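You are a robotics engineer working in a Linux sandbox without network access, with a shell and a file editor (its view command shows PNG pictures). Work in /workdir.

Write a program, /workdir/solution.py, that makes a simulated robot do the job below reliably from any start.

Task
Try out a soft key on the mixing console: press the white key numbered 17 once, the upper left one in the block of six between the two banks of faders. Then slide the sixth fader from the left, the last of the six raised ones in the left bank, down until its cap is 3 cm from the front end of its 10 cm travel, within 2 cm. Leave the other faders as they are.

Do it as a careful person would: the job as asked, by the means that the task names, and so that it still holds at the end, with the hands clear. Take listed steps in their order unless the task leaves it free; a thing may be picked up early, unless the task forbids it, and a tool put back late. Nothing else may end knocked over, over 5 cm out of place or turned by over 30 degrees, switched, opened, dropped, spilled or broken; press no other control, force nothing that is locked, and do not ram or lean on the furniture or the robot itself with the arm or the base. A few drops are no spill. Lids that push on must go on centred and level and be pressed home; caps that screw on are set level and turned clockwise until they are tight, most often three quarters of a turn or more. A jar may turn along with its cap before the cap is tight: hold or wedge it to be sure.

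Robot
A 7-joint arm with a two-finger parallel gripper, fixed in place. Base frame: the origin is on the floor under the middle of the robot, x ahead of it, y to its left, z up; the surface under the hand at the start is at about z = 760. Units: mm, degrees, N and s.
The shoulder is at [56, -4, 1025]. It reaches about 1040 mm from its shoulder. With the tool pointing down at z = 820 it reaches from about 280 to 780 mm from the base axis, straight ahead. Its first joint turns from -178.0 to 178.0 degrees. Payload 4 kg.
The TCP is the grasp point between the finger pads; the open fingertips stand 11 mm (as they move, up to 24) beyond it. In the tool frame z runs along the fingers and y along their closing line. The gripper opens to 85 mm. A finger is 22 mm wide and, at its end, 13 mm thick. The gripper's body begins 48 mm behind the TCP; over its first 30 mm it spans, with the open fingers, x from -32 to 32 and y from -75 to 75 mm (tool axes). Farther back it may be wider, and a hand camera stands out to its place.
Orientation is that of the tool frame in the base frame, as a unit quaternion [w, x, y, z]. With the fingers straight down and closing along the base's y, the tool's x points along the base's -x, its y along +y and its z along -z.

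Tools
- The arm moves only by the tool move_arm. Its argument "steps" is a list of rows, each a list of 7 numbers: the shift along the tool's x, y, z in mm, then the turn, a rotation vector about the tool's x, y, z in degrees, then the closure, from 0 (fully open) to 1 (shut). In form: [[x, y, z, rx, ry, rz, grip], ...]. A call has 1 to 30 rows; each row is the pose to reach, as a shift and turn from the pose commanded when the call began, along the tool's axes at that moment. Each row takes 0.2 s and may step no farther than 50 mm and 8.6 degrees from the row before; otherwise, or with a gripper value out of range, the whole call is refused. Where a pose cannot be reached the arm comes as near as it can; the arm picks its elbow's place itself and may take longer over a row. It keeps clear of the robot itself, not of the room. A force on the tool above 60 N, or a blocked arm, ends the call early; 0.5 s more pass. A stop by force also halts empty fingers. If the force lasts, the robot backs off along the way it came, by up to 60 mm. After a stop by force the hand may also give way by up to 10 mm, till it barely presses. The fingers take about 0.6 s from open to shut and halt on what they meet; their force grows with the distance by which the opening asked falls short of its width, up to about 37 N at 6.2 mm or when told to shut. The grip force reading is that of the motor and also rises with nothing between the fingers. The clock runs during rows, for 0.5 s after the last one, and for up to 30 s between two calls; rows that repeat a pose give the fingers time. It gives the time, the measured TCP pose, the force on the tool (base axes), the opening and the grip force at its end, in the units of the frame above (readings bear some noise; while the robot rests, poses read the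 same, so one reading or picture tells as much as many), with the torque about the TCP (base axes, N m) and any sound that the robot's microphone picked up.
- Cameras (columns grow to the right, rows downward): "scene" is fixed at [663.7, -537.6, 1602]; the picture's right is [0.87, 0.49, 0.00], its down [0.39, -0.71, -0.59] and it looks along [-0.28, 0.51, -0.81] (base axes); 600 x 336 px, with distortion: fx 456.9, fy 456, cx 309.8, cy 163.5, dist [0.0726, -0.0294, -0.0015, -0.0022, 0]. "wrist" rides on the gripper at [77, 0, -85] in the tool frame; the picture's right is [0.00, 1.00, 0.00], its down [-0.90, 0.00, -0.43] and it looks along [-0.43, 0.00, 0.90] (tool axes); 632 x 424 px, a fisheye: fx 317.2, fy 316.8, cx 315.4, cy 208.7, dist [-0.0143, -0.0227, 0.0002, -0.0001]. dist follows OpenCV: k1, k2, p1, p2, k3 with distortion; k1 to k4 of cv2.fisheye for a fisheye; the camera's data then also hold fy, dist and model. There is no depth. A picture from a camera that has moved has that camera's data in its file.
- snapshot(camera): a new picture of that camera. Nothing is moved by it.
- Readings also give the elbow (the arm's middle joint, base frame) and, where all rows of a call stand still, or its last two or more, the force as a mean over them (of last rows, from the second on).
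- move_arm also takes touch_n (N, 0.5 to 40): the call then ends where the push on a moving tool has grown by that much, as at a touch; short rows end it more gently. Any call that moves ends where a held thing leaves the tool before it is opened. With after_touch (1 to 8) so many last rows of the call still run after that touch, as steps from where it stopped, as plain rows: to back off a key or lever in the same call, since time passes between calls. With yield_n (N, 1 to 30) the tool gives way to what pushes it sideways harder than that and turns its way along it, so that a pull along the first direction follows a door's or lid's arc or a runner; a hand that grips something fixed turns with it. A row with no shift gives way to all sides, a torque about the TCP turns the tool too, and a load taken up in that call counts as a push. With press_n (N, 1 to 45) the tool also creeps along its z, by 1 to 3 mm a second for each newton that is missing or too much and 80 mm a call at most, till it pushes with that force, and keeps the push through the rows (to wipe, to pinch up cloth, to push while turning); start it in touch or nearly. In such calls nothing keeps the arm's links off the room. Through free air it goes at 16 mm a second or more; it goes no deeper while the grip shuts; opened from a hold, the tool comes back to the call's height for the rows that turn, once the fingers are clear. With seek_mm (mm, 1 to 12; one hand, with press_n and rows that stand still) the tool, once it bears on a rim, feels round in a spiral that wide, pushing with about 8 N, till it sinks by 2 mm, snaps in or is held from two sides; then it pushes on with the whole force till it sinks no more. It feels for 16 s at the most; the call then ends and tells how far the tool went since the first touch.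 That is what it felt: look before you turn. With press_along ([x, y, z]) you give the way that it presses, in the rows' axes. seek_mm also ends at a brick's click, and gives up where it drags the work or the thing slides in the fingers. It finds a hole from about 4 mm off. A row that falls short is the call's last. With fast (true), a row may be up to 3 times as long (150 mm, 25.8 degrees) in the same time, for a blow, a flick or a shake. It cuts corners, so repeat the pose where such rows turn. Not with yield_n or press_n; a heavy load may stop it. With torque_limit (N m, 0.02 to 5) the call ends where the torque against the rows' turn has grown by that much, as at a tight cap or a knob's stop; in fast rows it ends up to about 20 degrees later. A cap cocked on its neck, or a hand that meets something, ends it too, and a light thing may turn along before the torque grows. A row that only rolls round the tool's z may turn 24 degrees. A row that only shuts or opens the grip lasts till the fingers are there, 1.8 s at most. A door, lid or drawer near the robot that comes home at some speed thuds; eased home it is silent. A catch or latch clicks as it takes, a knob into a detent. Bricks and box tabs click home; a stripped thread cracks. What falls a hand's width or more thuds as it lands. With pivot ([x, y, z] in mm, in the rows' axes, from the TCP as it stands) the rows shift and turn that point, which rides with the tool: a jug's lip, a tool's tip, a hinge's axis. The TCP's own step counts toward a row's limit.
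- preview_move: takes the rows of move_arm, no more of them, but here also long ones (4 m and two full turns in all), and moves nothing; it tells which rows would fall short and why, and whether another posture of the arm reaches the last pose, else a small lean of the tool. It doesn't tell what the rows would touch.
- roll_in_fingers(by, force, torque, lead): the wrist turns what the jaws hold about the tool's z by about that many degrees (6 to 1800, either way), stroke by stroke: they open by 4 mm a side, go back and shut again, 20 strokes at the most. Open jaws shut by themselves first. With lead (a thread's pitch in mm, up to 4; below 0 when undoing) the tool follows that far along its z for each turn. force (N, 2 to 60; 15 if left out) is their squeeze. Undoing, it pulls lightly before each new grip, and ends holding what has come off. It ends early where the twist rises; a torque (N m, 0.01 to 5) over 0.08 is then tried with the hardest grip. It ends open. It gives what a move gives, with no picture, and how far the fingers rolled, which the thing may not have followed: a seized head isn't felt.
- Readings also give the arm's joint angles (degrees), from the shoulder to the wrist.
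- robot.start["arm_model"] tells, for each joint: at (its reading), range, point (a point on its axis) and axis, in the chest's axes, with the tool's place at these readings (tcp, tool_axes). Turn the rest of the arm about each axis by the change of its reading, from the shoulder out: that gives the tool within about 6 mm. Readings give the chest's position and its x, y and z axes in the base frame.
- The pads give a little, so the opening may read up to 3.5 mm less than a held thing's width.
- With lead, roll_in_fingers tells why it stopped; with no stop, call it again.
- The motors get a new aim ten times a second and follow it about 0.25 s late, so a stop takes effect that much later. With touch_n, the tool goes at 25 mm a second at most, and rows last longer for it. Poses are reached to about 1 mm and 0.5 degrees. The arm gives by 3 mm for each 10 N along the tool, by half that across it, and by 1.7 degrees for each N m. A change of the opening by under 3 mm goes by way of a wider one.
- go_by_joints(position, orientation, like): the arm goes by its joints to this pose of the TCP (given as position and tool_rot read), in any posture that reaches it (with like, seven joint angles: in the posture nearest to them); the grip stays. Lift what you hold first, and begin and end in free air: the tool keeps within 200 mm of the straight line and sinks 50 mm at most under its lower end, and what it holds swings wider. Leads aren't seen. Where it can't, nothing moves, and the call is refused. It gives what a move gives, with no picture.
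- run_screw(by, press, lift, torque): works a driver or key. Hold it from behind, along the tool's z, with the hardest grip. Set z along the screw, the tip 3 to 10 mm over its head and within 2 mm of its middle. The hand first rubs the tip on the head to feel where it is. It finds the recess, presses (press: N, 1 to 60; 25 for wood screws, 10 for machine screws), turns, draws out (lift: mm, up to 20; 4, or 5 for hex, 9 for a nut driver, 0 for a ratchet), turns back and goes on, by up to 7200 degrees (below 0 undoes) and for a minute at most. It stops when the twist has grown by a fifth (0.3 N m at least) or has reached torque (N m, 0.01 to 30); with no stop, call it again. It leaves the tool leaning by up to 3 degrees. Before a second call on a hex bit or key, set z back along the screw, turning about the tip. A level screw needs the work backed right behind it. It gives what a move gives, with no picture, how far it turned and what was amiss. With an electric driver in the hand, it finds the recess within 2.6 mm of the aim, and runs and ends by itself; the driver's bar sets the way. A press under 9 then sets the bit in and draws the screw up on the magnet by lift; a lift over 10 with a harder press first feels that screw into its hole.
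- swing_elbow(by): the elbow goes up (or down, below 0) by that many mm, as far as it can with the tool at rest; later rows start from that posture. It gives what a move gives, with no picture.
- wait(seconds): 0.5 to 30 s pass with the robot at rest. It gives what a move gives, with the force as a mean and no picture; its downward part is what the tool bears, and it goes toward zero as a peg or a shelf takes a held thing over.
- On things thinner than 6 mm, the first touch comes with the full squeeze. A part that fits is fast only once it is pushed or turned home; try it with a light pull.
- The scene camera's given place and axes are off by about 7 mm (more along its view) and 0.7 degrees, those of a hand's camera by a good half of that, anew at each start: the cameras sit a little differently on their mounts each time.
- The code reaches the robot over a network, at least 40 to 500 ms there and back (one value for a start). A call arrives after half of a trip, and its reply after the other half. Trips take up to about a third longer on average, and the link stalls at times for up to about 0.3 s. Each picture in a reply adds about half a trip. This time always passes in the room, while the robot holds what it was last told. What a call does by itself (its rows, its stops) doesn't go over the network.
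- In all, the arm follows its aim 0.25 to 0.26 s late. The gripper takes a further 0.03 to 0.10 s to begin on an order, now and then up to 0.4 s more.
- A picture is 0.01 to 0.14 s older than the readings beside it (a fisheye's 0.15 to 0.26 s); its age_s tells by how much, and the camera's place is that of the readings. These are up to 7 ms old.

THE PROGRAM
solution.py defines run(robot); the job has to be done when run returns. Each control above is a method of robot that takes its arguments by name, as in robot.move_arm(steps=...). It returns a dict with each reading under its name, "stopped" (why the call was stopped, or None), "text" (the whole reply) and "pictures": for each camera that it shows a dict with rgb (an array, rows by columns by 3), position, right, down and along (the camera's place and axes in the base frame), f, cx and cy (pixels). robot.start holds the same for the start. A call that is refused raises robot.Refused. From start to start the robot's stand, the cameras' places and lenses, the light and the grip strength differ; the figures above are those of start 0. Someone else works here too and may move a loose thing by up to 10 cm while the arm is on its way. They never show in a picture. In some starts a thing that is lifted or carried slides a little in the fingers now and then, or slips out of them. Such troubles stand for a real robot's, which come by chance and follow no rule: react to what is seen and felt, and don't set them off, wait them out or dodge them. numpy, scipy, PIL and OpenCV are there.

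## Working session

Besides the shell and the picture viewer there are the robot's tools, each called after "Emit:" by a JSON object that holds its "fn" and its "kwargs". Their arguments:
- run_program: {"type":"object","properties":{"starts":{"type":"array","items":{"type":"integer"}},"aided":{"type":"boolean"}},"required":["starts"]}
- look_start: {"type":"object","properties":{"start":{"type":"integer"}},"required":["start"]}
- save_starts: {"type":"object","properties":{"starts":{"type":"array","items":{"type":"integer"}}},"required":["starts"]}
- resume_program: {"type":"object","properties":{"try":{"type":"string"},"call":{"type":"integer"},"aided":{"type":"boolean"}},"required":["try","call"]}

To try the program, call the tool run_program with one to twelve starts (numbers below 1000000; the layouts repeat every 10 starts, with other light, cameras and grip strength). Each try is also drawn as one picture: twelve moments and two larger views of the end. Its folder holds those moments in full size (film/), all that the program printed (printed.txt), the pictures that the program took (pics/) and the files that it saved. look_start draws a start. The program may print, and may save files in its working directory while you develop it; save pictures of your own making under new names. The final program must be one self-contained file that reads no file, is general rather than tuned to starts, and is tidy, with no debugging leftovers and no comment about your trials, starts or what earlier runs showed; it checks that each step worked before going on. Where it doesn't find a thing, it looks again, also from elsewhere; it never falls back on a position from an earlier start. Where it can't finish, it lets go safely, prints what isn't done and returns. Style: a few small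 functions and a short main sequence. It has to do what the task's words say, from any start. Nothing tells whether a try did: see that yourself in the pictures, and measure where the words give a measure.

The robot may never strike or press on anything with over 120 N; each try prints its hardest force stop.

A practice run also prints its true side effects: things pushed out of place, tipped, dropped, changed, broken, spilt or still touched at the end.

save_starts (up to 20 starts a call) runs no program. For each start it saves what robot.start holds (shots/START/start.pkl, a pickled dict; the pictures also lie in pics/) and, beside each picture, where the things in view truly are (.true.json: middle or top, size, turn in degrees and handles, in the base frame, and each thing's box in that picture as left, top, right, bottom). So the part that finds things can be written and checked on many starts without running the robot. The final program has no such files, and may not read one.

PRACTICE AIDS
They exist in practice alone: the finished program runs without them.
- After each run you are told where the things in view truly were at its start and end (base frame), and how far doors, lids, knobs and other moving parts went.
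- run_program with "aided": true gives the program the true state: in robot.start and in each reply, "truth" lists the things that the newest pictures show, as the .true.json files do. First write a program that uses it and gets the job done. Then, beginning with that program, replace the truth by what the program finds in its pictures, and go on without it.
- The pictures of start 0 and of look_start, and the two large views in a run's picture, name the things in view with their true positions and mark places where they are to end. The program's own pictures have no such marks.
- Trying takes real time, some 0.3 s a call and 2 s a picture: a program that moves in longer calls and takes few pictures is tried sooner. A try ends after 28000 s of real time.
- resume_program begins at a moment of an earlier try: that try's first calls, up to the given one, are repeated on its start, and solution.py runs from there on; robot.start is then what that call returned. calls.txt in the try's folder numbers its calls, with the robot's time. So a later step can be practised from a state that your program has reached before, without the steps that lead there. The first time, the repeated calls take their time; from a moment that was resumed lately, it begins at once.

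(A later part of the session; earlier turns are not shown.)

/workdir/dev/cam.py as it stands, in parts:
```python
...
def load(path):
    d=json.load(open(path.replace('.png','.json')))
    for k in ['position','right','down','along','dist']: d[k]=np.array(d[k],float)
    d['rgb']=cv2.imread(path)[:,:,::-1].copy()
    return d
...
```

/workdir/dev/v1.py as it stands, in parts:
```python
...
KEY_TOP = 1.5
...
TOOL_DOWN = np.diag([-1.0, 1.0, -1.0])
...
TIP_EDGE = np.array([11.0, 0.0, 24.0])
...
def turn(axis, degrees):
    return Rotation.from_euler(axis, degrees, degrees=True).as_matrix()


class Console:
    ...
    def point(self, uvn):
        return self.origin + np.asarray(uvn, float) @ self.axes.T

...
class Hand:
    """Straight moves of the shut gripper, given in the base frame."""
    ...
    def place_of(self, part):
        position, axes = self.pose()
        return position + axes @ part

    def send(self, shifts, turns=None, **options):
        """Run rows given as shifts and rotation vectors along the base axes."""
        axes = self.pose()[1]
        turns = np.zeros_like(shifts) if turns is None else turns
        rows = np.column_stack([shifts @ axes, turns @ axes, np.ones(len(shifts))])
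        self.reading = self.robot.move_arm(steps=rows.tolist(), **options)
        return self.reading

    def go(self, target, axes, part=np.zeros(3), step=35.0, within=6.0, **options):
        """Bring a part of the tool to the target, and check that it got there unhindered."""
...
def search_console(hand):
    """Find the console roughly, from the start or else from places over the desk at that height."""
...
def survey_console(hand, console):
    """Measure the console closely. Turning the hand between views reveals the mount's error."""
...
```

```bash
cd /workdir; cat dev/v1.py | sed 's/np.ones(len(shifts))/np.full(len(shifts), getattr(self,"grip",1.0))/' > dev/v1g.py; cat > dev/chatter.py <<'EOF'

def rig(robot):
    hand = Hand(robot)
    console = survey_console(hand, search_console(hand))
    up = console.axes[:, 2]
    def trial(name, n=15, lean=12.0, roll=0.0, yaw=0.0, grip=1.0, at=(-1.0,2.0), part=TIP_EDGE, path=None):
        spot = console.point((*at, KEY_TOP)); part=np.array(part,float)
        axes=turn("z",console.yaw)@turn("x",roll)@turn("y",-lean)@turn("z",yaw)@TOOL_DOWN
        hand.grip=grip
        hand.go(spot + 25.0 * up, axes, part)
        hand.go(spot + 4.0 * up, axes, part, within=3.5, step=4)
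        if path is None: path=[3,*np.arange(1.5,-6.1,-1.25),*np.arange(-4.75,2,1.25),4]*2
        a=[]
        for i in range(n):
            r=hand.send(spot-hand.place_of(part)+np.outer(path, up))
            a.append(str(r.get("heard")).count("click"))
        print(name,"".join(map(str,a)),"w",r["width"],"ff",r["finger_force"])
        hand.go(spot + 30.0 * up, axes, part)
    return trial
EOF
cat dev/v1g.py dev/chatter.py > solution.py; cat >> solution.py <<'EOF'
def run(robot):
    trial=rig(robot)
    trial("base")
    trial("grip.97",grip=0.97)
    trial("lean25",lean=25)
    trial("lean38",lean=38)
    trial("corner",lean=20,roll=-12,part=(11,-6.5,24),at=(-1,-1))
    trial("onepad",lean=12,at=(-1,8))
    trial("open",lean=15,grip=0.7,part=(11,-16,23),at=(-1,0))
    trial("rear",lean=12,at=(2.5,2))
    trial("front",lean=12,at=(-6.5,2))
EOF
```

```text
(no output)
```

```bash
cd /workdir; sed -i 's/roll=-12/roll=12/' solution.py
```

```text
(no output)
```

Emit:
{"fn": "run_program", "kwargs": {"starts": [1], "aided": true}}

```text
start 1: the program ran to its end; ended at 968 s after 170 calls; force stops 0; side effects: none; picture: runs/011_start1/film.png
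truly, at the start (base frame, mm): soft seventeen key middle [679.0, -112.0, 845.0], slid to -0.0 (shut 0.0, open 2.0); strip six fader middle [636.0, 82.0, 847.0], slid to 70.5 (shut 0.0, open 100.0); strip sixteen fader middle [566.0, -277.0, 842.0], slid to -0.0 (shut 0.0, open 100.0); strip seventeen fader middle [566.0, -303.0, 842.0], slid to -0.0 (shut 0.0, open 100.0); strip fifteen fader middle [566.0, -251.0, 842.0], slid to -0.0 (shut 0.0, open 100.0); strip eighteen fader middle [566.0, -329.0, 842.0], slid to -0.0 (shut 0.0, open 100.0); strip fourteen fader middle [566.0, -224.0, 842.0], slid to -0.0 (shut 0.0, open 100.0); strip nineteen fader middle [566.0, -355.0, 842.0], slid to -0.0 (shut 0.0, open 100.0); strip thirteen fader middle [566.0, -198.0, 842.0], slid to -0.0 (shut 0.0, open 100.0); strip twenty fader middle [566.0, -382.0, 842.0], slid to -0.0 (shut 0.0, open 100.0); strip twenty-one fader middle [566.0, -408.0, 842.0], slid to -0.0 (shut 0.0, open 100.0); right layer d key middle [564.0, -163.0, 836.0], slid to -0.0 (shut 0.0, open 2.0); strip twenty-two fader middle [566.0, -434.0, 842.0], slid to -0.0 (shut 0.0, open 100.0); right layer c key middle [583.0, -163.0, 838.0], slid to -0.0 (shut 0.0, open 2.0); right layer b key middle [602.0, -163.0, 839.0], slid to -0.0 (shut 0.0, open 2.0); right layer a key middle [621.0, -163.0, 840.0], slid to -0.0 (shut 0.0, open 2.0)
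truly, at the end (base frame, mm): soft seventeen key middle [679.0, -112.0, 845.0], slid to -0.0 (shut 0.0, open 2.0); strip six fader middle [636.0, 82.0, 847.0], slid to 70.5 (shut 0.0, open 100.0); soft eighteen key middle [664.0, -112.0, 843.0], slid to -0.0 (shut 0.0, open 2.0); soft nineteen key middle [679.0, -138.0, 845.0], slid to -0.0 (shut 0.0, open 2.0); soft twenty key middle [664.0, -138.0, 843.0], slid to -0.0 (shut 0.0, open 2.0); strip twelve solo key middle [713.0, -76.0, 849.0], slid to -0.0 (shut 0.0, open 2.0); soft twenty-one key middle [679.0, -164.0, 845.0], slid to -0.0 (shut 0.0, open 2.0); route key middle [731.0, -138.0, 854.0], slid to -0.0 (shut 0.0, open 2.0); soft twenty-two key middle [664.0, -164.0, 843.0], slid to -0.0 (shut 0.0, open 2.0); strip twelve select key middle [731.0, -76.0, 854.0], slid to -0.0 (shut 0.0, open 2.0); strip eleven solo key middle [713.0, -49.0, 849.0], slid to -0.0 (shut 0.0, open 2.0); strip twelve mute key middle [752.0, -76.0, 859.0], slid to -0.0 (shut 0.0, open 2.0); strip eleven select key middle [731.0, -49.0, 854.0], slid to -0.0 (shut 0.0, open 2.0); right layer a key middle [621.0, -163.0, 840.0], slid to -0.0 (shut 0.0, open 2.0); equaliser mode key middle [771.0, -113.0, 864.0], slid to -0.0 (shut 0.0, open 2.0); strip eleven mute key middle [752.0, -49.0, 859.0], slid to -0.0 (shut 0.0, open 2.0)
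truly, parts that move: soft seventeen key slides from 0 (shut) to 2 (open) mm: -0 at the start, -0 to -0 on the way, -0 at the end; strip six fader slides from 0 (shut) to 100 (open) mm: 70.5 at the start, 70.5 to 70.5 on the way, 70.5 at the end; strip sixteen fader slides from 0 (shut) to 100 (open) mm: -0 at the start, -0 to -0 on the way, -0 at the end; strip seventeen fader slides from 0 (shut) to 100 (open) mm: -0 at the start, -0 to -0 on the way, -0 at the end; strip fifteen fader slides from 0 (shut) to 100 (open) mm: -0 at the start, -0 to -0 on the way, -0 at the end; strip eighteen fader slides from 0 (shut) to 100 (open) mm: -0 at the start, -0 to -0 on the way, -0 at the end; strip fourteen fader slides from 0 (shut) to 100 (open) mm: -0 at the start, -0 to -0 on the way, -0 at the end; strip nineteen fader slides from 0 (shut) to 100 (open) mm: -0 at the start, -0 to -0 on the way, -0 at the end
DEV [ 678.98 -112.71  844.28] 0.29 [-2.34 -1.4   1.39 -0.22  0.1   0.17] 0.16857486535891517
base 234324444324443 w 0.0 ff 35.3
grip.97 444434424233342 w 2.1 ff 0.0
lean25 333434222324234 w 0.0 ff 35.8
lean38 424222432422223 w 0.0 ff 35.5
corner 222322222222232 w 0.0 ff 35.3
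onepad 232422322232223 w 0.0 ff 35.4
open 322323222323444 w 26.2 ff 0.0
rear 344232342233423 w 0.0 ff 35.8
front 433344334233222 w 0.0 ff 34.9
```

```bash
cd /workdir; cat dev/v1g.py dev/chatter.py > solution.py; cat >> solution.py <<'EOF'
def run(robot):
    trial=rig(robot)
    C=(11,-6.5,24)
    trial("l20r12",lean=20,roll=12,part=C,at=(-1,-1))
    trial("l20r22",lean=20,roll=22,part=C,at=(-1,-1))
    trial("l12r8",lean=12,roll=8,part=C,at=(-1,-1))
    trial("l32r15",lean=32,roll=15,part=C,at=(-1,-1))
    trial("l20r-12",lean=20,roll=-12,part=(11,6.5,24),at=(-1,2))
    trial("l25y45",lean=25,yaw=45,part=(11,6.5,24),at=(-1,0))
    P=[4,0,-4,-7,-7,2,8]*4
    trial("fast l20r12",n=25,lean=20,roll=12,part=C,at=(-1,-1),path=P)
    P=[5,2,-1,-4,-7,-7,-1,5]*3
    trial("15/30 l20r12",n=30,lean=20,roll=12,part=C,at=(-1,-1),path=P)
EOF
```

```text
(no output)
```

Emit:
{"fn": "run_program", "kwargs": {"starts": [1], "aided": true}}

```text
start 1: the program ran to its end; ended at 982 s after 177 calls; force stops 0; side effects: none; picture: runs/012_start1/film.png
truly, at the start (base frame, mm): soft seventeen key middle [679.0, -112.0, 845.0], slid to -0.0 (shut 0.0, open 2.0); strip six fader middle [636.0, 82.0, 847.0], slid to 70.5 (shut 0.0, open 100.0); strip sixteen fader middle [566.0, -277.0, 842.0], slid to -0.0 (shut 0.0, open 100.0); strip seventeen fader middle [566.0, -303.0, 842.0], slid to -0.0 (shut 0.0, open 100.0); strip fifteen fader middle [566.0, -251.0, 842.0], slid to -0.0 (shut 0.0, open 100.0); strip eighteen fader middle [566.0, -329.0, 842.0], slid to -0.0 (shut 0.0, open 100.0); strip fourteen fader middle [566.0, -224.0, 842.0], slid to -0.0 (shut 0.0, open 100.0); strip nineteen fader middle [566.0, -355.0, 842.0], slid to -0.0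 (shut 0.0, open 100.0); strip thirteen fader middle [566.0, -198.0, 842.0], slid to -0.0 (shut 0.0, open 100.0); strip twenty fader middle [566.0, -382.0, 842.0], slid to -0.0 (shut 0.0, open 100.0); strip twenty-one fader middle [566.0, -408.0, 842.0], slid to -0.0 (shut 0.0, open 100.0); right layer d key middle [564.0, -163.0, 836.0], slid to -0.0 (shut 0.0, open 2.0); strip twenty-two fader middle [566.0, -434.0, 842.0], slid to -0.0 (shut 0.0, open 100.0); right layer c key middle [583.0, -163.0, 838.0], slid to -0.0 (shut 0.0, open 2.0); right layer b key middle [602.0, -163.0, 839.0], slid to -0.0 (shut 0.0, open 2.0); right layer a key middle [621.0, -163.0, 840.0], slid to -0.0 (shut 0.0, open 2.0)
truly, at the end (base frame, mm): soft seventeen key middle [679.0, -112.0, 845.0], slid to -0.0 (shut 0.0, open 2.0); strip six fader middle [636.0, 82.0, 847.0], slid to 70.5 (shut 0.0, open 100.0); soft eighteen key middle [664.0, -112.0, 843.0], slid to -0.0 (shut 0.0, open 2.0); soft nineteen key middle [679.0, -138.0, 845.0], slid to -0.0 (shut 0.0, open 2.0); soft twenty key middle [664.0, -138.0, 843.0], slid to -0.0 (shut 0.0, open 2.0); strip twelve solo key middle [713.0, -76.0, 849.0], slid to -0.0 (shut 0.0, open 2.0); route key middle [731.0, -138.0, 854.0], slid to -0.0 (shut 0.0, open 2.0); soft twenty-one key middle [679.0, -164.0, 845.0], slid to -0.0 (shut 0.0, open 2.0); soft twenty-two key middle [664.0, -164.0, 843.0], slid to -0.0 (shut 0.0, open 2.0); strip twelve select key middle [731.0, -76.0, 854.0], slid to -0.0 (shut 0.0, open 2.0); strip eleven solo key middle [713.0, -49.0, 849.0], slid to -0.0 (shut 0.0, open 2.0); strip twelve mute key middle [752.0, -76.0, 859.0], slid to -0.0 (shut 0.0, open 2.0); strip eleven select key middle [731.0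, -49.0, 854.0], slid to -0.0 (shut 0.0, open 2.0); right layer a key middle [621.0, -163.0, 840.0], slid to -0.0 (shut 0.0, open 2.0); equaliser mode key middle [771.0, -113.0, 864.0], slid to -0.0 (shut 0.0, open 2.0); compressor mode key middle [771.0, -138.0, 864.0], slid to -0.0 (shut 0.0, open 2.0)
truly, parts that move: soft seventeen key slides from 0 (shut) to 2 (open) mm: -0 at the start, -0 to -0 on the way, -0 at the end; strip six fader slides from 0 (shut) to 100 (open) mm: 70.5 at the start, 70.5 to 70.5 on the way, 70.5 at the end; strip sixteen fader slides from 0 (shut) to 100 (open) mm: -0 at the start, -0 to -0 on the way, -0 at the end; strip seventeen fader slides from 0 (shut) to 100 (open) mm: -0 at the start, -0 to -0 on the way, -0 at the end; strip fifteen fader slides from 0 (shut) to 100 (open) mm: -0 at the start, -0 to -0 on the way, -0 at the end; strip eighteen fader slides from 0 (shut) to 100 (open) mm: -0 at the start, -0 to -0 on the way, -0 at the end; strip fourteen fader slides from 0 (shut) to 100 (open) mm: -0 at the start, -0 to -0 on the way, -0 at the end; strip nineteen fader slides from 0 (shut) to 100 (open) mm: -0 at the start, -0 to -0 on the way, -0 at the end
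DEV [ 678.73 -112.77  844.97] 0.29 [-1.62 -0.59  0.69 -0.06 -0.07  0.05] 0.12669514787940578
l20r12 242242424233222 w 0.0 ff 35.3
l20r22 342224223233223 w 0.0 ff 35.0
l12r8 322322222232222 w 0.0 ff 35.4
l32r15 222223222222223 w 0.0 ff 35.3
l20r-12 422322222222233 w 0.0 ff 34.6
l25y45 223222222223322 w 0.0 ff 35.5
fast l20r12 4444444444444444444444444 w 0.0 ff 35.0
15/30 l20r12 344333333333333333333433433333 w 0.0 ff 34.9
```

```bash
cd /workdir; cat dev/v1g.py dev/chatter.py | sed 's/a.append(str(r.get("heard")).count("click"))/a.append(str(str(r.get("heard")).count("click"))+("!" if r["stopped"] else ""))/' > solution.py; cat >> solution.py <<'EOF'
def run(robot):
    trial=rig(robot)
    C=(11,-6.5,24)
    k=dict(n=25,lean=20,roll=12,part=C,at=(-1,-1))
    trial("20",path=[4,0,-4,-8,-8,4,8]*4,**k)
    trial("25",path=[7,2,-3,-8,-8,4,12]*4,**k)
    trial("30",path=[4,-2,-8,-8,4,10,10]*4,**k)
    k=dict(n=25,lean=30,roll=14,part=C,at=(-1,-1))
    trial("l30 22",path=[5.5,1,-3.5,-8,-8,4,10]*4,**k)
EOF
```

```text
(no output)
```

Emit:
{"fn": "run_program", "kwargs": {"starts": [1,4,6,8], "aided": true}}

```text
start 1: the program ran to its end; ended at 664 s after 120 calls; force stops 0; side effects: none; picture: runs/013_start1/film.png
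truly, at the start (base frame, mm): soft seventeen key middle [679.0, -112.0, 845.0], slid to -0.0 (shut 0.0, open 2.0); strip six fader middle [636.0, 82.0, 847.0], slid to 70.5 (shut 0.0, open 100.0); strip sixteen fader middle [566.0, -277.0, 842.0], slid to -0.0 (shut 0.0, open 100.0); strip seventeen fader middle [566.0, -303.0, 842.0], slid to -0.0 (shut 0.0, open 100.0); strip fifteen fader middle [566.0, -251.0, 842.0], slid to -0.0 (shut 0.0, open 100.0); strip eighteen fader middle [566.0, -329.0, 842.0], slid to -0.0 (shut 0.0, open 100.0); strip fourteen fader middle [566.0, -224.0, 842.0], slid to -0.0 (shut 0.0, open 100.0); strip nineteen fader middle [566.0, -355.0, 842.0], slid to -0.0 (shut 0.0, open 100.0); strip thirteen fader middle [566.0, -198.0, 842.0], slid to -0.0 (shut 0.0, open 100.0); strip twenty fader middle [566.0, -382.0, 842.0], slid to -0.0 (shut 0.0, open 100.0); strip twenty-one fader middle [566.0, -408.0, 842.0], slid to -0.0 (shut 0.0, open 100.0); right layer d key middle [564.0, -163.0, 836.0], slid to -0.0 (shut 0.0, open 2.0); strip twenty-two fader middle [566.0, -434.0, 842.0], slid to -0.0 (shut 0.0, open 100.0); right layer c key middle [583.0, -163.0, 838.0], slid to -0.0 (shut 0.0, open 2.0); right layer b key middle [602.0, -163.0, 839.0], slid to -0.0 (shut 0.0, open 2.0); right layer a key middle [621.0, -163.0, 840.0], slid to -0.0 (shut 0.0, open 2.0)
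truly, at the end (base frame, mm): soft seventeen key middle [679.0, -112.0, 845.0], slid to -0.0 (shut 0.0, open 2.0); strip six fader middle [636.0, 82.0, 847.0], slid to 70.5 (shut 0.0, open 100.0); soft eighteen key middle [664.0, -112.0, 843.0], slid to -0.0 (shut 0.0, open 2.0); soft nineteen key middle [679.0, -138.0, 845.0], slid to -0.0 (shut 0.0, open 2.0); soft twenty key middle [664.0, -138.0, 843.0], slid to -0.0 (shut 0.0, open 2.0); soft twenty-one key middle [679.0, -164.0, 845.0], slid to -0.0 (shut 0.0, open 2.0); soft twenty-two key middle [664.0, -164.0, 843.0], slid to -0.0 (shut 0.0, open 2.0); strip twelve solo key middle [713.0, -76.0, 849.0], slid to -0.0 (shut 0.0, open 2.0); route key middle [731.0, -138.0, 854.0], slid to -0.0 (shut 0.0, open 2.0); strip twelve select key middle [731.0, -76.0, 854.0], slid to -0.0 (shut 0.0, open 2.0); strip eleven solo key middle [713.0, -49.0, 849.0], slid to -0.0 (shut 0.0, open 2.0); right layer a key middle [621.0, -163.0, 840.0], slid to -0.0 (shut 0.0, open 2.0); strip twelve mute key middle [752.0, -76.0, 859.0], slid to -0.0 (shut 0.0, open 2.0); strip eleven select key middle [731.0, -49.0, 854.0], slid to -0.0 (shut 0.0, open 2.0); equaliser mode key middle [771.0, -113.0, 864.0], slid to -0.0 (shut 0.0, open 2.0); right layer b key middle [602.0, -163.0, 839.0], slid to -0.0 (shut 0.0, open 2.0)
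truly, parts that move: soft seventeen key slides from 0 (shut) to 2 (open) mm: -0 at the start, -0 to -0 on the way, -0 at the end; strip six fader slides from 0 (shut) to 100 (open) mm: 70.5 at the start, 70.5 to 70.5 on the way, 70.5 at the end; strip sixteen fader slides from 0 (shut) to 100 (open) mm: -0 at the start, -0 to -0 on the way, -0 at the end; strip seventeen fader slides from 0 (shut) to 100 (open) mm: -0 at the start, -0 to -0 on the way, -0 at the end; strip fifteen fader slides from 0 (shut) to 100 (open) mm: -0 at the start, -0 to -0 on the way, -0 at the end; strip eighteen fader slides from 0 (shut) to 100 (open) mm: -0 at the start, -0 to -0 on the way, -0 at the end; strip fourteen fader slides from 0 (shut) to 100 (open) mm: -0 at the start, -0 to -0 on the way, -0 at the end; strip nineteen fader slides from 0 (shut) to 100 (open) mm: -0 at the start, -0 to -0 on the way, -0 at the end
DEV [ 678.73 -112.8   845.67] 0.2 [-2.07 -0.53  0.34 -0.11  0.08  0.24] 0.18064790770718622
20 4444444444444444444444444 w 0.0 ff 35.6
25 4444444444444444444444444 w 0.0 ff 35.4
30 4444444444444444444444444 w 0.0 ff 35.8
l30 22 4444444444444444444444444 w 0.0 ff 35.0

start 4: the program ran to its end; ended at 649 s after 118 calls; force stops 0; side effects: none; picture: runs/013_start4/film.png
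truly, at the start (base frame, mm): soft seventeen key middle [679.0, -112.0, 845.0], slid to -0.0 (shut 0.0, open 2.0); strip six fader middle [636.0, 82.0, 847.0], slid to 70.5 (shut 0.0, open 100.0); strip thirteen fader middle [566.0, -198.0, 842.0], slid to -0.0 (shut 0.0, open 100.0); strip fourteen fader middle [566.0, -224.0, 842.0], slid to -0.0 (shut 0.0, open 100.0); strip fifteen fader middle [566.0, -251.0, 842.0], slid to -0.0 (shut 0.0, open 100.0); right layer d key middle [564.0, -163.0, 836.0], slid to -0.0 (shut 0.0, open 2.0); strip sixteen fader middle [566.0, -277.0, 842.0], slid to -0.0 (shut 0.0, open 100.0); strip seventeen fader middle [566.0, -303.0, 842.0], slid to -0.0 (shut 0.0, open 100.0); right layer c key middle [583.0, -163.0, 838.0], slid to -0.0 (shut 0.0, open 2.0); strip twelve fader middle [566.0, -76.0, 842.0], slid to -0.0 (shut 0.0, open 100.0); strip eighteen fader middle [566.0, -329.0, 842.0], slid to -0.0 (shut 0.0, open 100.0)
truly, at the end (base frame, mm): soft seventeen key middle [679.0, -112.0, 845.0], slid to -0.0 (shut 0.0, open 2.0); strip six fader middle [636.0, 82.0, 847.0], slid to 70.5 (shut 0.0, open 100.0); soft eighteen key middle [664.0, -112.0, 843.0], slid to -0.0 (shut 0.0, open 2.0); soft nineteen key middle [679.0, -138.0, 845.0], slid to -0.0 (shut 0.0, open 2.0); soft twenty key middle [664.0, -138.0, 843.0], slid to -0.0 (shut 0.0, open 2.0); strip twelve solo key middle [713.0, -76.0, 849.0], slid to -0.0 (shut 0.0, open 2.0); soft twenty-one key middle [679.0, -164.0, 845.0], slid to -0.0 (shut 0.0, open 2.0); soft twenty-two key middle [664.0, -164.0, 843.0], slid to -0.0 (shut 0.0, open 2.0); route key middle [731.0, -138.0, 854.0], slid to -0.0 (shut 0.0, open 2.0); strip twelve select key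 middle [731.0, -76.0, 854.0], slid to -0.0 (shut 0.0, open 2.0); strip eleven solo key middle [713.0, -49.0, 849.0], slid to -0.0 (shut 0.0, open 2.0); right layer a key middle [621.0, -163.0, 840.0], slid to -0.0 (shut 0.0, open 2.0); strip twelve mute key middle [752.0, -76.0, 859.0], slid to -0.0 (shut 0.0, open 2.0); strip eleven select key middle [731.0, -49.0, 854.0], slid to -0.0 (shut 0.0, open 2.0); equaliser mode key middle [771.0, -113.0, 864.0], slid to -0.0 (shut 0.0, open 2.0); compressor mode key middle [771.0, -138.0, 864.0], slid to -0.0 (shut 0.0, open 2.0)
truly, parts that move: soft seventeen key slides from 0 (shut) to 2 (open) mm: -0 at the start, -0 to -0 on the way, -0 at the end; strip six fader slides from 0 (shut) to 100 (open) mm: 70.5 at the start, 70.5 to 70.5 on the way, 70.5 at the end; strip thirteen fader slides from 0 (shut) to 100 (open) mm: -0 at the start, -0 to -0 on the way, -0 at the end; strip fourteen fader slides from 0 (shut) to 100 (open) mm: -0 at the start, -0 to -0 on the way, -0 at the end; strip fifteen fader slides from 0 (shut) to 100 (open) mm: -0 at the start, -0 to -0 on the way, -0 at the end; right layer d key slides from 0 (shut) to 2 (open) mm: -0 at the start, -0 to -0 on the way, -0 at the end; strip sixteen fader slides from 0 (shut) to 100 (open) mm: -0 at the start, -0 to -0 on the way, -0 at the end; strip seventeen fader slides from 0 (shut) to 100 (open) mm: -0 at the start, -0 to -0 on the way, -0 at the end
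DEV [ 680.14 -111.41  845.14] 0.17 [  1.7    1.06 -13.29   0.    -0.02  -0.1 ] 0.11140281754412687
20 4444444444444444444444444 w 0.0 ff 32.1
25 4444444444444444444444444 w 0.0 ff 32.1
30 4444444444444444444444444 w 0.0 ff 31.8
l30 22 4444444444444444444444444 w 0.0 ff 32.0

start 6: the program crashed; ended at 9 s after 8 calls; force stops 0; side effects: none; picture: runs/013_start6/film.png
truly, at the start (base frame, mm): soft seventeen key middle [679.0, -211.0, 845.0], slid to -0.0 (shut 0.0, open 2.0); strip six fader middle [636.0, -18.0, 847.0], slid to 70.5 (shut 0.0, open 100.0); strip seven fader middle [566.0, -44.0, 842.0], slid to -0.0 (shut 0.0, open 100.0); strip eight fader middle [566.0, -71.0, 842.0], slid to -0.0 (shut 0.0, open 100.0); strip nine fader middle [566.0, -97.0, 842.0], slid to -0.0 (shut 0.0, open 100.0); left layer d key middle [564.0, 158.0, 836.0], slid to -0.0 (shut 0.0, open 2.0); strip four fader middle [635.0, 34.0, 847.0], slid to 69.0 (shut 0.0, open 100.0); strip two fader middle [626.0, 87.0, 847.0], slid to 60.0 (shut 0.0, open 100.0); strip five fader middle [636.0, 8.0, 847.0], slid to 70.5 (shut 0.0, open 100.0); strip three fader middle [638.0, 60.0, 847.0], slid to 72.0 (shut 0.0, open 100.0); strip ten fader middle [566.0, -123.0, 842.0], slid to -0.0 (shut 0.0, open 100.0); left layer c key middle [583.0, 158.0, 838.0], slid to -0.0 (shut 0.0, open 2.0); strip one fader middle [632.0, 113.0, 847.0], slid to 66.0 (shut 0.0, open 100.0); left layer b key middle [602.0, 158.0, 839.0], slid to -0.0 (shut 0.0, open 2.0); strip eleven fader middle [566.0, -149.0, 842.0], slid to -0.0 (shut 0.0, open 100.0); left layer a key middle [621.0, 158.0, 840.0], slid to -0.0 (shut 0.0, open 2.0)
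truly, at the end (base frame, mm): soft seventeen key middle [679.0, -211.0, 845.0], slid to -0.0 (shut 0.0, open 2.0); strip six fader middle [636.0, -18.0, 847.0], slid to 70.5 (shut 0.0, open 100.0); right layer b key middle [602.0, -262.0, 839.0], slid to -0.0 (shut 0.0, open 2.0); right layer a key middle [621.0, -262.0, 840.0], slid to -0.0 (shut 0.0, open 2.0); right layer c key middle [583.0, -262.0, 838.0], slid to -0.0 (shut 0.0, open 2.0); right layer d key middle [564.0, -262.0, 836.0], slid to -0.0 (shut 0.0, open 2.0); soft twenty key middle [664.0, -237.0, 843.0], slid to -0.0 (shut 0.0, open 2.0); strip twelve fader middle [566.0, -175.0, 842.0], slid to -0.0 (shut 0.0, open 100.0); soft eighteen key middle [664.0, -211.0, 843.0], slid to -0.0 (shut 0.0, open 2.0); soft twenty-two key middle [664.0, -263.0, 843.0], slid to -0.0 (shut 0.0, open 2.0); strip thirteen fader middle [566.0, -298.0, 842.0], slid to -0.0 (shut 0.0, open 100.0); soft nineteen key middle [679.0, -237.0, 845.0], slid to -0.0 (shut 0.0, open 2.0); soft twenty-one key middle [679.0, -263.0, 845.0], slid to -0.0 (shut 0.0, open 2.0); strip eleven fader middle [566.0, -149.0, 842.0], slid to -0.0 (shut 0.0, open 100.0); strip fourteen fader middle [566.0, -324.0, 842.0], slid to -0.0 (shut 0.0, open 100.0); strip ten fader middle [566.0, -123.0, 842.0], slid to -0.0 (shut 0.0, open 100.0)
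truly, parts that move: soft seventeen key slides from 0 (shut) to 2 (open) mm: -0 at the start, -0 to -0 on the way, -0 at the end; strip six fader slides from 0 (shut) to 100 (open) mm: 70.5 at the start, 70.5 to 70.5 on the way, 70.5 at the end; strip seven fader slides from 0 (shut) to 100 (open) mm: -0 at the start, -0 to -0 on the way, -0 at the end; strip eight fader slides from 0 (shut) to 100 (open) mm: -0 at the start, -0 to -0 on the way, -0 at the end; strip nine fader slides from 0 (shut) to 100 (open) mm: -0 at the start, -0 to -0 on the way, -0 at the end; left layer d key slides from 0 (shut) to 2 (open) mm: -0 at the start, -0 to -0 on the way, -0 at the end; strip four fader slides from 0 (shut) to 100 (open) mm: 69 at the start, 69 to 69 on the way, 69 at the end; strip two fader slides from 0 (shut) to 100 (open) mm: 60 at the start, 60 to 60 on the way, 60 at the end
Traceback (most recent call last):
  File "solution.py", line 366, in run
    trial=rig(robot)
  File "solution.py", line 349, in rig
    console = survey_console(hand, search_console(hand))
  File "solution.py", line 230, in survey_console
    match = find_keys(hand.look_at(console.point(KEYS_MIDDLE), console.tool(lean, yaw), distance))
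                      ~~~~~~~~~~~~^^^^^^^^^^^^^^^^^^^^^^^^^^^^^^^^^^^^^^^^^^^^^^^^^^^^^^^^^^^^^^^
  File "solution.py", line 113, in look_at
    self.go(target, axes, CAMERA + distance * CLEAR_SIGHT, within=12.0)
    ~~~~~~~^^^^^^^^^^^^^^^^^^^^^^^^^^^^^^^^^^^^^^^^^^^^^^^^^^^^^^^^^^^^
  File "solution.py", line 106, in go
    raise Unfinished("the hand does not reach its target")
<run_path>.Unfinished: the hand does not reach its target

start 8: the program ran to its end; ended at 656 s after 118 calls; force stops 0; side effects: none; picture: runs/013_start8/film.png
truly, at the start (base frame, mm): soft seventeen key middle [679.0, -162.0, 845.0], slid to -0.0 (shut 0.0, open 2.0); strip six fader middle [636.0, 32.0, 847.0], slid to 70.5 (shut 0.0, open 100.0); strip nine fader middle [566.0, -47.0, 842.0], slid to -0.0 (shut 0.0, open 100.0); strip ten fader middle [566.0, -73.0, 842.0], slid to -0.0 (shut 0.0, open 100.0); strip eight fader middle [566.0, -21.0, 842.0], slid to -0.0 (shut 0.0, open 100.0); strip eleven fader middle [566.0, -99.0, 842.0], slid to -0.0 (shut 0.0, open 100.0); strip seven fader middle [566.0, 5.0, 842.0], slid to -0.0 (shut 0.0, open 100.0); strip twelve fader middle [566.0, -126.0, 842.0], slid to -0.0 (shut 0.0, open 100.0); right layer d key middle [564.0, -213.0, 836.0], slid to -0.0 (shut 0.0, open 2.0); right layer c key middle [583.0, -213.0, 838.0], slid to -0.0 (shut 0.0, open 2.0); strip thirteen fader middle [566.0, -248.0, 842.0], slid to -0.0 (shut 0.0, open 100.0); strip five fader middle [636.0, 58.0, 847.0], slid to 70.5 (shut 0.0, open 100.0); right layer b key middle [602.0, -213.0, 839.0], slid to -0.0 (shut 0.0, open 2.0)
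truly, at the end (base frame, mm): soft seventeen key middle [679.0, -162.0, 845.0], slid to -0.0 (shut 0.0, open 2.0); strip six fader middle [636.0, 32.0, 847.0], slid to 70.5 (shut 0.0, open 100.0); soft eighteen key middle [664.0, -162.0, 843.0], slid to -0.0 (shut 0.0, open 2.0); soft nineteen key middle [679.0, -188.0, 845.0], slid to -0.0 (shut 0.0, open 2.0); soft twenty key middle [664.0, -188.0, 843.0], slid to -0.0 (shut 0.0, open 2.0); strip twelve solo key middle [713.0, -126.0, 849.0], slid to -0.0 (shut 0.0, open 2.0); soft twenty-one key middle [679.0, -214.0, 845.0], slid to -0.0 (shut 0.0, open 2.0); soft twenty-two key middle [664.0, -214.0, 843.0], slid to -0.0 (shut 0.0, open 2.0); route key middle [731.0, -188.0, 854.0], slid to -0.0 (shut 0.0, open 2.0); strip twelve select key middle [731.0, -126.0, 854.0], slid to -0.0 (shut 0.0, open 2.0); strip eleven solo key middle [713.0, -99.0, 849.0], slid to -0.0 (shut 0.0, open 2.0); right layer a key middle [621.0, -213.0, 840.0], slid to -0.0 (shut 0.0, open 2.0); strip twelve mute key middle [752.0, -126.0, 859.0], slid to -0.0 (shut 0.0, open 2.0); strip eleven select key middle [731.0, -99.0, 854.0], slid to -0.0 (shut 0.0, open 2.0); right layer b key middle [602.0, -213.0, 839.0], slid to -0.0 (shut 0.0, open 2.0); compressor mode key middle [771.0, -188.0, 864.0], slid to -0.0 (shut 0.0, open 2.0)
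truly, parts that move: soft seventeen key slides from 0 (shut) to 2 (open) mm: -0 at the start, -0 to -0 on the way, -0 at the end; strip six fader slides from 0 (shut) to 100 (open) mm: 70.5 at the start, 70.5 to 70.5 on the way, 70.5 at the end; strip nine fader slides from 0 (shut) to 100 (open) mm: -0 at the start, -0 to -0 on the way, -0 at the end; strip ten fader slides from 0 (shut) to 100 (open) mm: -0 at the start, -0 to -0 on the way, -0 at the end; strip eight fader slides from 0 (shut) to 100 (open) mm: -0 at the start, -0 to -0 on the way, -0 at the end; strip eleven fader slides from 0 (shut) to 100 (open) mm: -0 at the start, -0 to -0 on the way, -0 at the end; strip seven fader slides from 0 (shut) to 100 (open) mm: -0 at the start, -0 to -0 on the way, -0 at the end; strip twelve fader slides from 0 (shut) to 100 (open) mm: -0 at the start, -0 to -0 on the way, -0 at the end
DEV [ 678.25 -159.53  845.2 ] 0.69 [-1.25 -0.99 -2.17  0.06  0.13  0.11] 0.16128757791172865
20 4444444444444444444444444 w 0.0 ff 23.8
25 4444444444444444444444444 w 0.0 ff 23.7
30 4444444444444444444444444 w 0.0 ff 23.7
l30 22 4444444444444444444444444 w 0.0 ff 24.0
```

```bash
cd /workdir; cat runs/013_start6/calls.txt; cat dev/v1.py > solution.py; cat >> solution.py <<'EOF'
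def run(robot):
    hand = Hand(robot)
    send=hand.send
    def logged(shifts,*a,**kw):
        r=send(shifts,*a,**kw)
        print(len(shifts),np.round(shifts[-1],1),[l for l in r["text"].split("\n") if not l.startswith(("chest","wrist_t","finger","width","mean","contact"))])
        return r
    hand.send=logged
    try: survey_console(hand, search_console(hand))
    except Unfinished as e: print(e)
EOF
```

```text
1 1.7 s move_arm
2 1.8 s snapshot
3 4.7 s move_arm
4 4.8 s snapshot
5 6.7 s move_arm
6 7.5 s move_arm
7 8.2 s move_arm
8 9.0 s move_arm
```

Emit:
{"fn": "run_program", "kwargs": {"starts": [6], "aided": true}}

```text
start 6: the program ran to its end; ended at 9 s after 8 calls; force stops 0; side effects: none; picture: runs/014_start6/film.png
truly, at the start (base frame, mm): soft seventeen key middle [679.0, -211.0, 845.0], slid to -0.0 (shut 0.0, open 2.0); strip six fader middle [636.0, -18.0, 847.0], slid to 70.5 (shut 0.0, open 100.0); strip seven fader middle [566.0, -44.0, 842.0], slid to -0.0 (shut 0.0, open 100.0); strip eight fader middle [566.0, -71.0, 842.0], slid to -0.0 (shut 0.0, open 100.0); strip nine fader middle [566.0, -97.0, 842.0], slid to -0.0 (shut 0.0, open 100.0); left layer d key middle [564.0, 158.0, 836.0], slid to -0.0 (shut 0.0, open 2.0); strip four fader middle [635.0, 34.0, 847.0], slid to 69.0 (shut 0.0, open 100.0); strip two fader middle [626.0, 87.0, 847.0], slid to 60.0 (shut 0.0, open 100.0); strip five fader middle [636.0, 8.0, 847.0], slid to 70.5 (shut 0.0, open 100.0); strip three fader middle [638.0, 60.0, 847.0], slid to 72.0 (shut 0.0, open 100.0); strip ten fader middle [566.0, -123.0, 842.0], slid to -0.0 (shut 0.0, open 100.0); left layer c key middle [583.0, 158.0, 838.0], slid to -0.0 (shut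 0.0, open 2.0); strip one fader middle [632.0, 113.0, 847.0], slid to 66.0 (shut 0.0, open 100.0); left layer b key middle [602.0, 158.0, 839.0], slid to -0.0 (shut 0.0, open 2.0); strip eleven fader middle [566.0, -149.0, 842.0], slid to -0.0 (shut 0.0, open 100.0); left layer a key middle [621.0, 158.0, 840.0], slid to -0.0 (shut 0.0, open 2.0)
truly, at the end (base frame, mm): soft seventeen key middle [679.0, -211.0, 845.0], slid to -0.0 (shut 0.0, open 2.0); strip six fader middle [636.0, -18.0, 847.0], slid to 70.5 (shut 0.0, open 100.0); right layer b key middle [602.0, -262.0, 839.0], slid to -0.0 (shut 0.0, open 2.0); right layer a key middle [621.0, -262.0, 840.0], slid to -0.0 (shut 0.0, open 2.0); right layer c key middle [583.0, -262.0, 838.0], slid to -0.0 (shut 0.0, open 2.0); right layer d key middle [564.0, -262.0, 836.0], slid to -0.0 (shut 0.0, open 2.0); soft twenty key middle [664.0, -237.0, 843.0], slid to -0.0 (shut 0.0, open 2.0); strip twelve fader middle [566.0, -175.0, 842.0], slid to -0.0 (shut 0.0, open 100.0); soft eighteen key middle [664.0, -211.0, 843.0], slid to -0.0 (shut 0.0, open 2.0); soft twenty-two key middle [664.0, -263.0, 843.0], slid to -0.0 (shut 0.0, open 2.0); strip thirteen fader middle [566.0, -298.0, 842.0], slid to -0.0 (shut 0.0, open 100.0); soft nineteen key middle [679.0, -237.0, 845.0], slid to -0.0 (shut 0.0, open 2.0); soft twenty-one key middle [679.0, -263.0, 845.0], slid to -0.0 (shut 0.0, open 2.0); strip eleven fader middle [566.0, -149.0, 842.0], slid to -0.0 (shut 0.0, open 100.0); strip fourteen fader middle [566.0, -324.0, 842.0], slid to -0.0 (shut 0.0, open 100.0); strip ten fader middle [566.0, -123.0, 842.0], slid to -0.0 (shut 0.0, open 100.0)
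truly, parts that move: soft seventeen key slides from 0 (shut) to 2 (open) mm: -0 at the start, -0 to -0 on the way, -0 at the end; strip six fader slides from 0 (shut) to 100 (open) mm: 70.5 at the start, 70.5 to 70.5 on the way, 70.5 at the end; strip seven fader slides from 0 (shut) to 100 (open) mm: -0 at the start, -0 to -0 on the way, -0 at the end; strip eight fader slides from 0 (shut) to 100 (open) mm: -0 at the start, -0 to -0 on the way, -0 at the end; strip nine fader slides from 0 (shut) to 100 (open) mm: -0 at the start, -0 to -0 on the way, -0 at the end; left layer d key slides from 0 (shut) to 2 (open) mm: -0 at the start, -0 to -0 on the way, -0 at the end; strip four fader slides from 0 (shut) to 100 (open) mm: 69 at the start, 69 to 69 on the way, 69 at the end; strip two fader slides from 0 (shut) to 100 (open) mm: 60 at the start, 60 to 60 on the way, 60 at the end
5 [ 85.5 -29.3   0. ] ['time_s: 1.7', 'position: [521.3, -0.9, 1114.0]', 'tool_rot: [0.131, 0.0, 0.991, -0.001]', 'joint angles: [123.5, -38.2, 78.7, 87.3, 47.7, 87.7, 139.8]', 'elbow: [212.1, -206.1, 1359.7]', "joints allow a turn about the tool's z of: [350.0, -50.0]"]
11 [  70.1 -242.5 -138.5] ['time_s: 4.7', 'position: [591.8, -244.3, 978.6]', 'tool_rot: [0.24, -0.001, 0.971, 0.002]', 'joint angles: [103.0, -61.9, 83.8, 94.6, 71.2, 67.1, 158.4]', 'elbow: [156.0, -357.2, 1231.1]', "joints allow a turn about the tool's z of: [360.0, -20.0]"]
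14 [ 40.6  46.2 -43.8] ['time_s: 6.7', 'position: [599.1, -230.4, 967.1]', 'tool_rot: [0.191, -0.169, 0.967, 0.002]', 'joint angles: [116.4, -83.4, 57.3, 86.7, 90.3, 101.6, 175.4]', 'elbow: [253.9, -373.1, 1078.0]', 'out of reach, approached as far as the arm can: row 4 (row 4: joint 7 at its end (1 is at the shoulder); short by 7.0 mm and 8.0 degrees)', "joints allow a turn about the tool's z of: [350.0, 0.0]"]
12 [ 33.3  32.3 -32.3] ['time_s: 7.5', 'position: [599.0, -230.7, 967.1]', 'tool_rot: [0.19, -0.169, 0.967, 0.002]', 'joint angles: [116.4, -83.4, 57.4, 86.8, 90.4, 101.5, 175.3]', 'elbow: [253.9, -373.1, 1078.0]', 'out of reach, approached as far as the arm can: row 1 (row 1: joint 7 at its end (1 is at the shoulder); short by 6.0 mm and 6.0 degrees)', "joints allow a turn about the tool's z of: [350.0, 0.0]"]
12 [ 33.4  32.6 -32.3] ['time_s: 8.2', 'position: [599.0, -230.7, 967.2]', 'tool_rot: [0.191, -0.169, 0.967, 0.002]', 'joint angles: [116.4, -83.4, 57.4, 86.8, 90.4, 101.5, 175.3]', 'elbow: [253.9, -373.1, 1078.0]', 'out of reach, approached as far as the arm can: row 1 (row 1: joint 7 at its end (1 is at the shoulder); short by 6.0 mm and 6.0 degrees)', "joints allow a turn about the tool's z of: [350.0, 0.0]"]
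12 [ 33.4  32.6 -32.4] ['time_s: 9.0', 'position: [599.0, -230.7, 967.1]', 'tool_rot: [0.191, -0.169, 0.967, 0.002]', 'joint angles: [116.4, -83.4, 57.4, 86.8, 90.4, 101.5, 175.3]', 'elbow: [253.9, -373.1, 1078.0]', 'out of reach, approached as far as the arm can: row 1 (row 1: joint 7 at its end (1 is at the shoulder); short by 5.0 mm and 6.0 degrees)', "joints allow a turn about the tool's z of: [350.0, 0.0]"]
the hand does not reach its target
```

```bash
cd /workdir; python3 - <<'EOF'
import pickle,numpy as np
for s in range(20):
    d=pickle.load(open(f'shots/{s}/start.pkl','rb'))
    print(s,d['position'],d['joint angles'],d['elbow'],d.get("joints allow a turn about the tool's z of"))
EOF
```

```text
0 [269.3, -262.5, 1169.2] [-49.2, 3.1, 2.6, 80.7, -0.1, 96.2, -128.2] [71.7, -20.7, 1446.7] None
1 [357.7, -289.0, 1099.8] [-41.0, 13.8, 4.5, 80.6, -1.1, 85.6, -134.6] [133.0, -67.8, 1437.5] None
2 [364.1, -94.9, 1161.0] [-10.9, 0.5, 6.8, 84.9, -0.1, 94.6, -162.4] [63.5, -4.1, 1447.0] None
3 [426.4, -172.5, 1138.3] [-3.6, 12.9, 29.2, 76.1, -6.2, 92.6, -148.1] [158.2, -9.5, 1434.0] None
4 [318.4, -200.4, 1194.6] [-6.6, 1.9, 33.4, 77.6, -1.1, 100.8, -140.3] [79.4, -4.7, 1445.4] None
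5 [456.3, -106.6, 1096.8] [6.2, 13.8, 28.5, 82.5, -6.6, 85.3, -157.9] [166.1, 3.9, 1432.1] None
6 [434.5, 29.3, 1116.7] [126.7, -35.6, 79.4, 85.9, 35.5, 99.4, 136.9] [212.9, -186.9, 1369.5] None
7 [378.5, -252.2, 1190.0] [-32.2, 13.4, 9.0, 64.6, -2.1, 102.1, -139.5] [137.9, -57.1, 1434.2] None
8 [372.4, -52.8, 1191.2] [1.3, 0.7, 11.4, 79.2, -0.1, 100.1, -169.9] [68.2, -4.0, 1443.8] None
9 [458.6, -34.1, 1115.8] [48.9, 33.0, 96.1, 82.0, -33.4, 100.0, -138.2] [224.7, 171.2, 1373.0] None
10 [456.8, -50.7, 1126.5] [46.1, 32.1, 95.4, 80.1, -32.6, 101.3, -136.9] [227.6, 156.9, 1378.1] None
11 [339.6, 162.1, 1176.7] [14.4, 2.1, -16.2, 80.6, 0.6, 97.4, 149.5] [72.9, -2.9, 1446.4] None
12 [326.6, 187.0, 1188.0] [34.3, 2.1, -0.5, 78.3, 0.0, 99.6, 145.1] [77.4, 3.5, 1444.0] None
13 [438.1, -139.7, 1129.6] [2.8, 12.7, 30.7, 78.1, -6.4, 90.9, -152.8] [156.7, -3.8, 1435.1] None
14 [369.9, -69.7, 1177.8] [-129.0, -27.9, -70.4, 80.2, -27.6, 107.7, -128.1] [181.6, 160.9, 1394.3] None
15 [345.1, -149.7, 1171.3] [-18.6, 1.1, 9.6, 82.5, -0.2, 96.4, -151.8] [66.3, -8.1, 1444.1] None
16 [375.7, 23.1, 1176.9] [109.7, -23.8, 72.0, 83.5, 23.3, 103.2, 146.3] [124.2, -152.2, 1412.6] None
17 [373.4, 49.8, 1197.5] [116.4, -23.4, 72.6, 79.0, 23.4, 106.9, 141.8] [141.9, -140.4, 1412.0] None
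18 [472.8, -74.7, 1098.9] [9.8, 15.0, 27.6, 80.6, -6.9, 86.0, -162.6] [172.1, 12.3, 1429.9] None
19 [456.7, -52.7, 1114.7] [23.1, 13.1, 40.6, 81.6, -8.4, 88.4, -163.0] [155.7, 31.5, 1434.5] None
```

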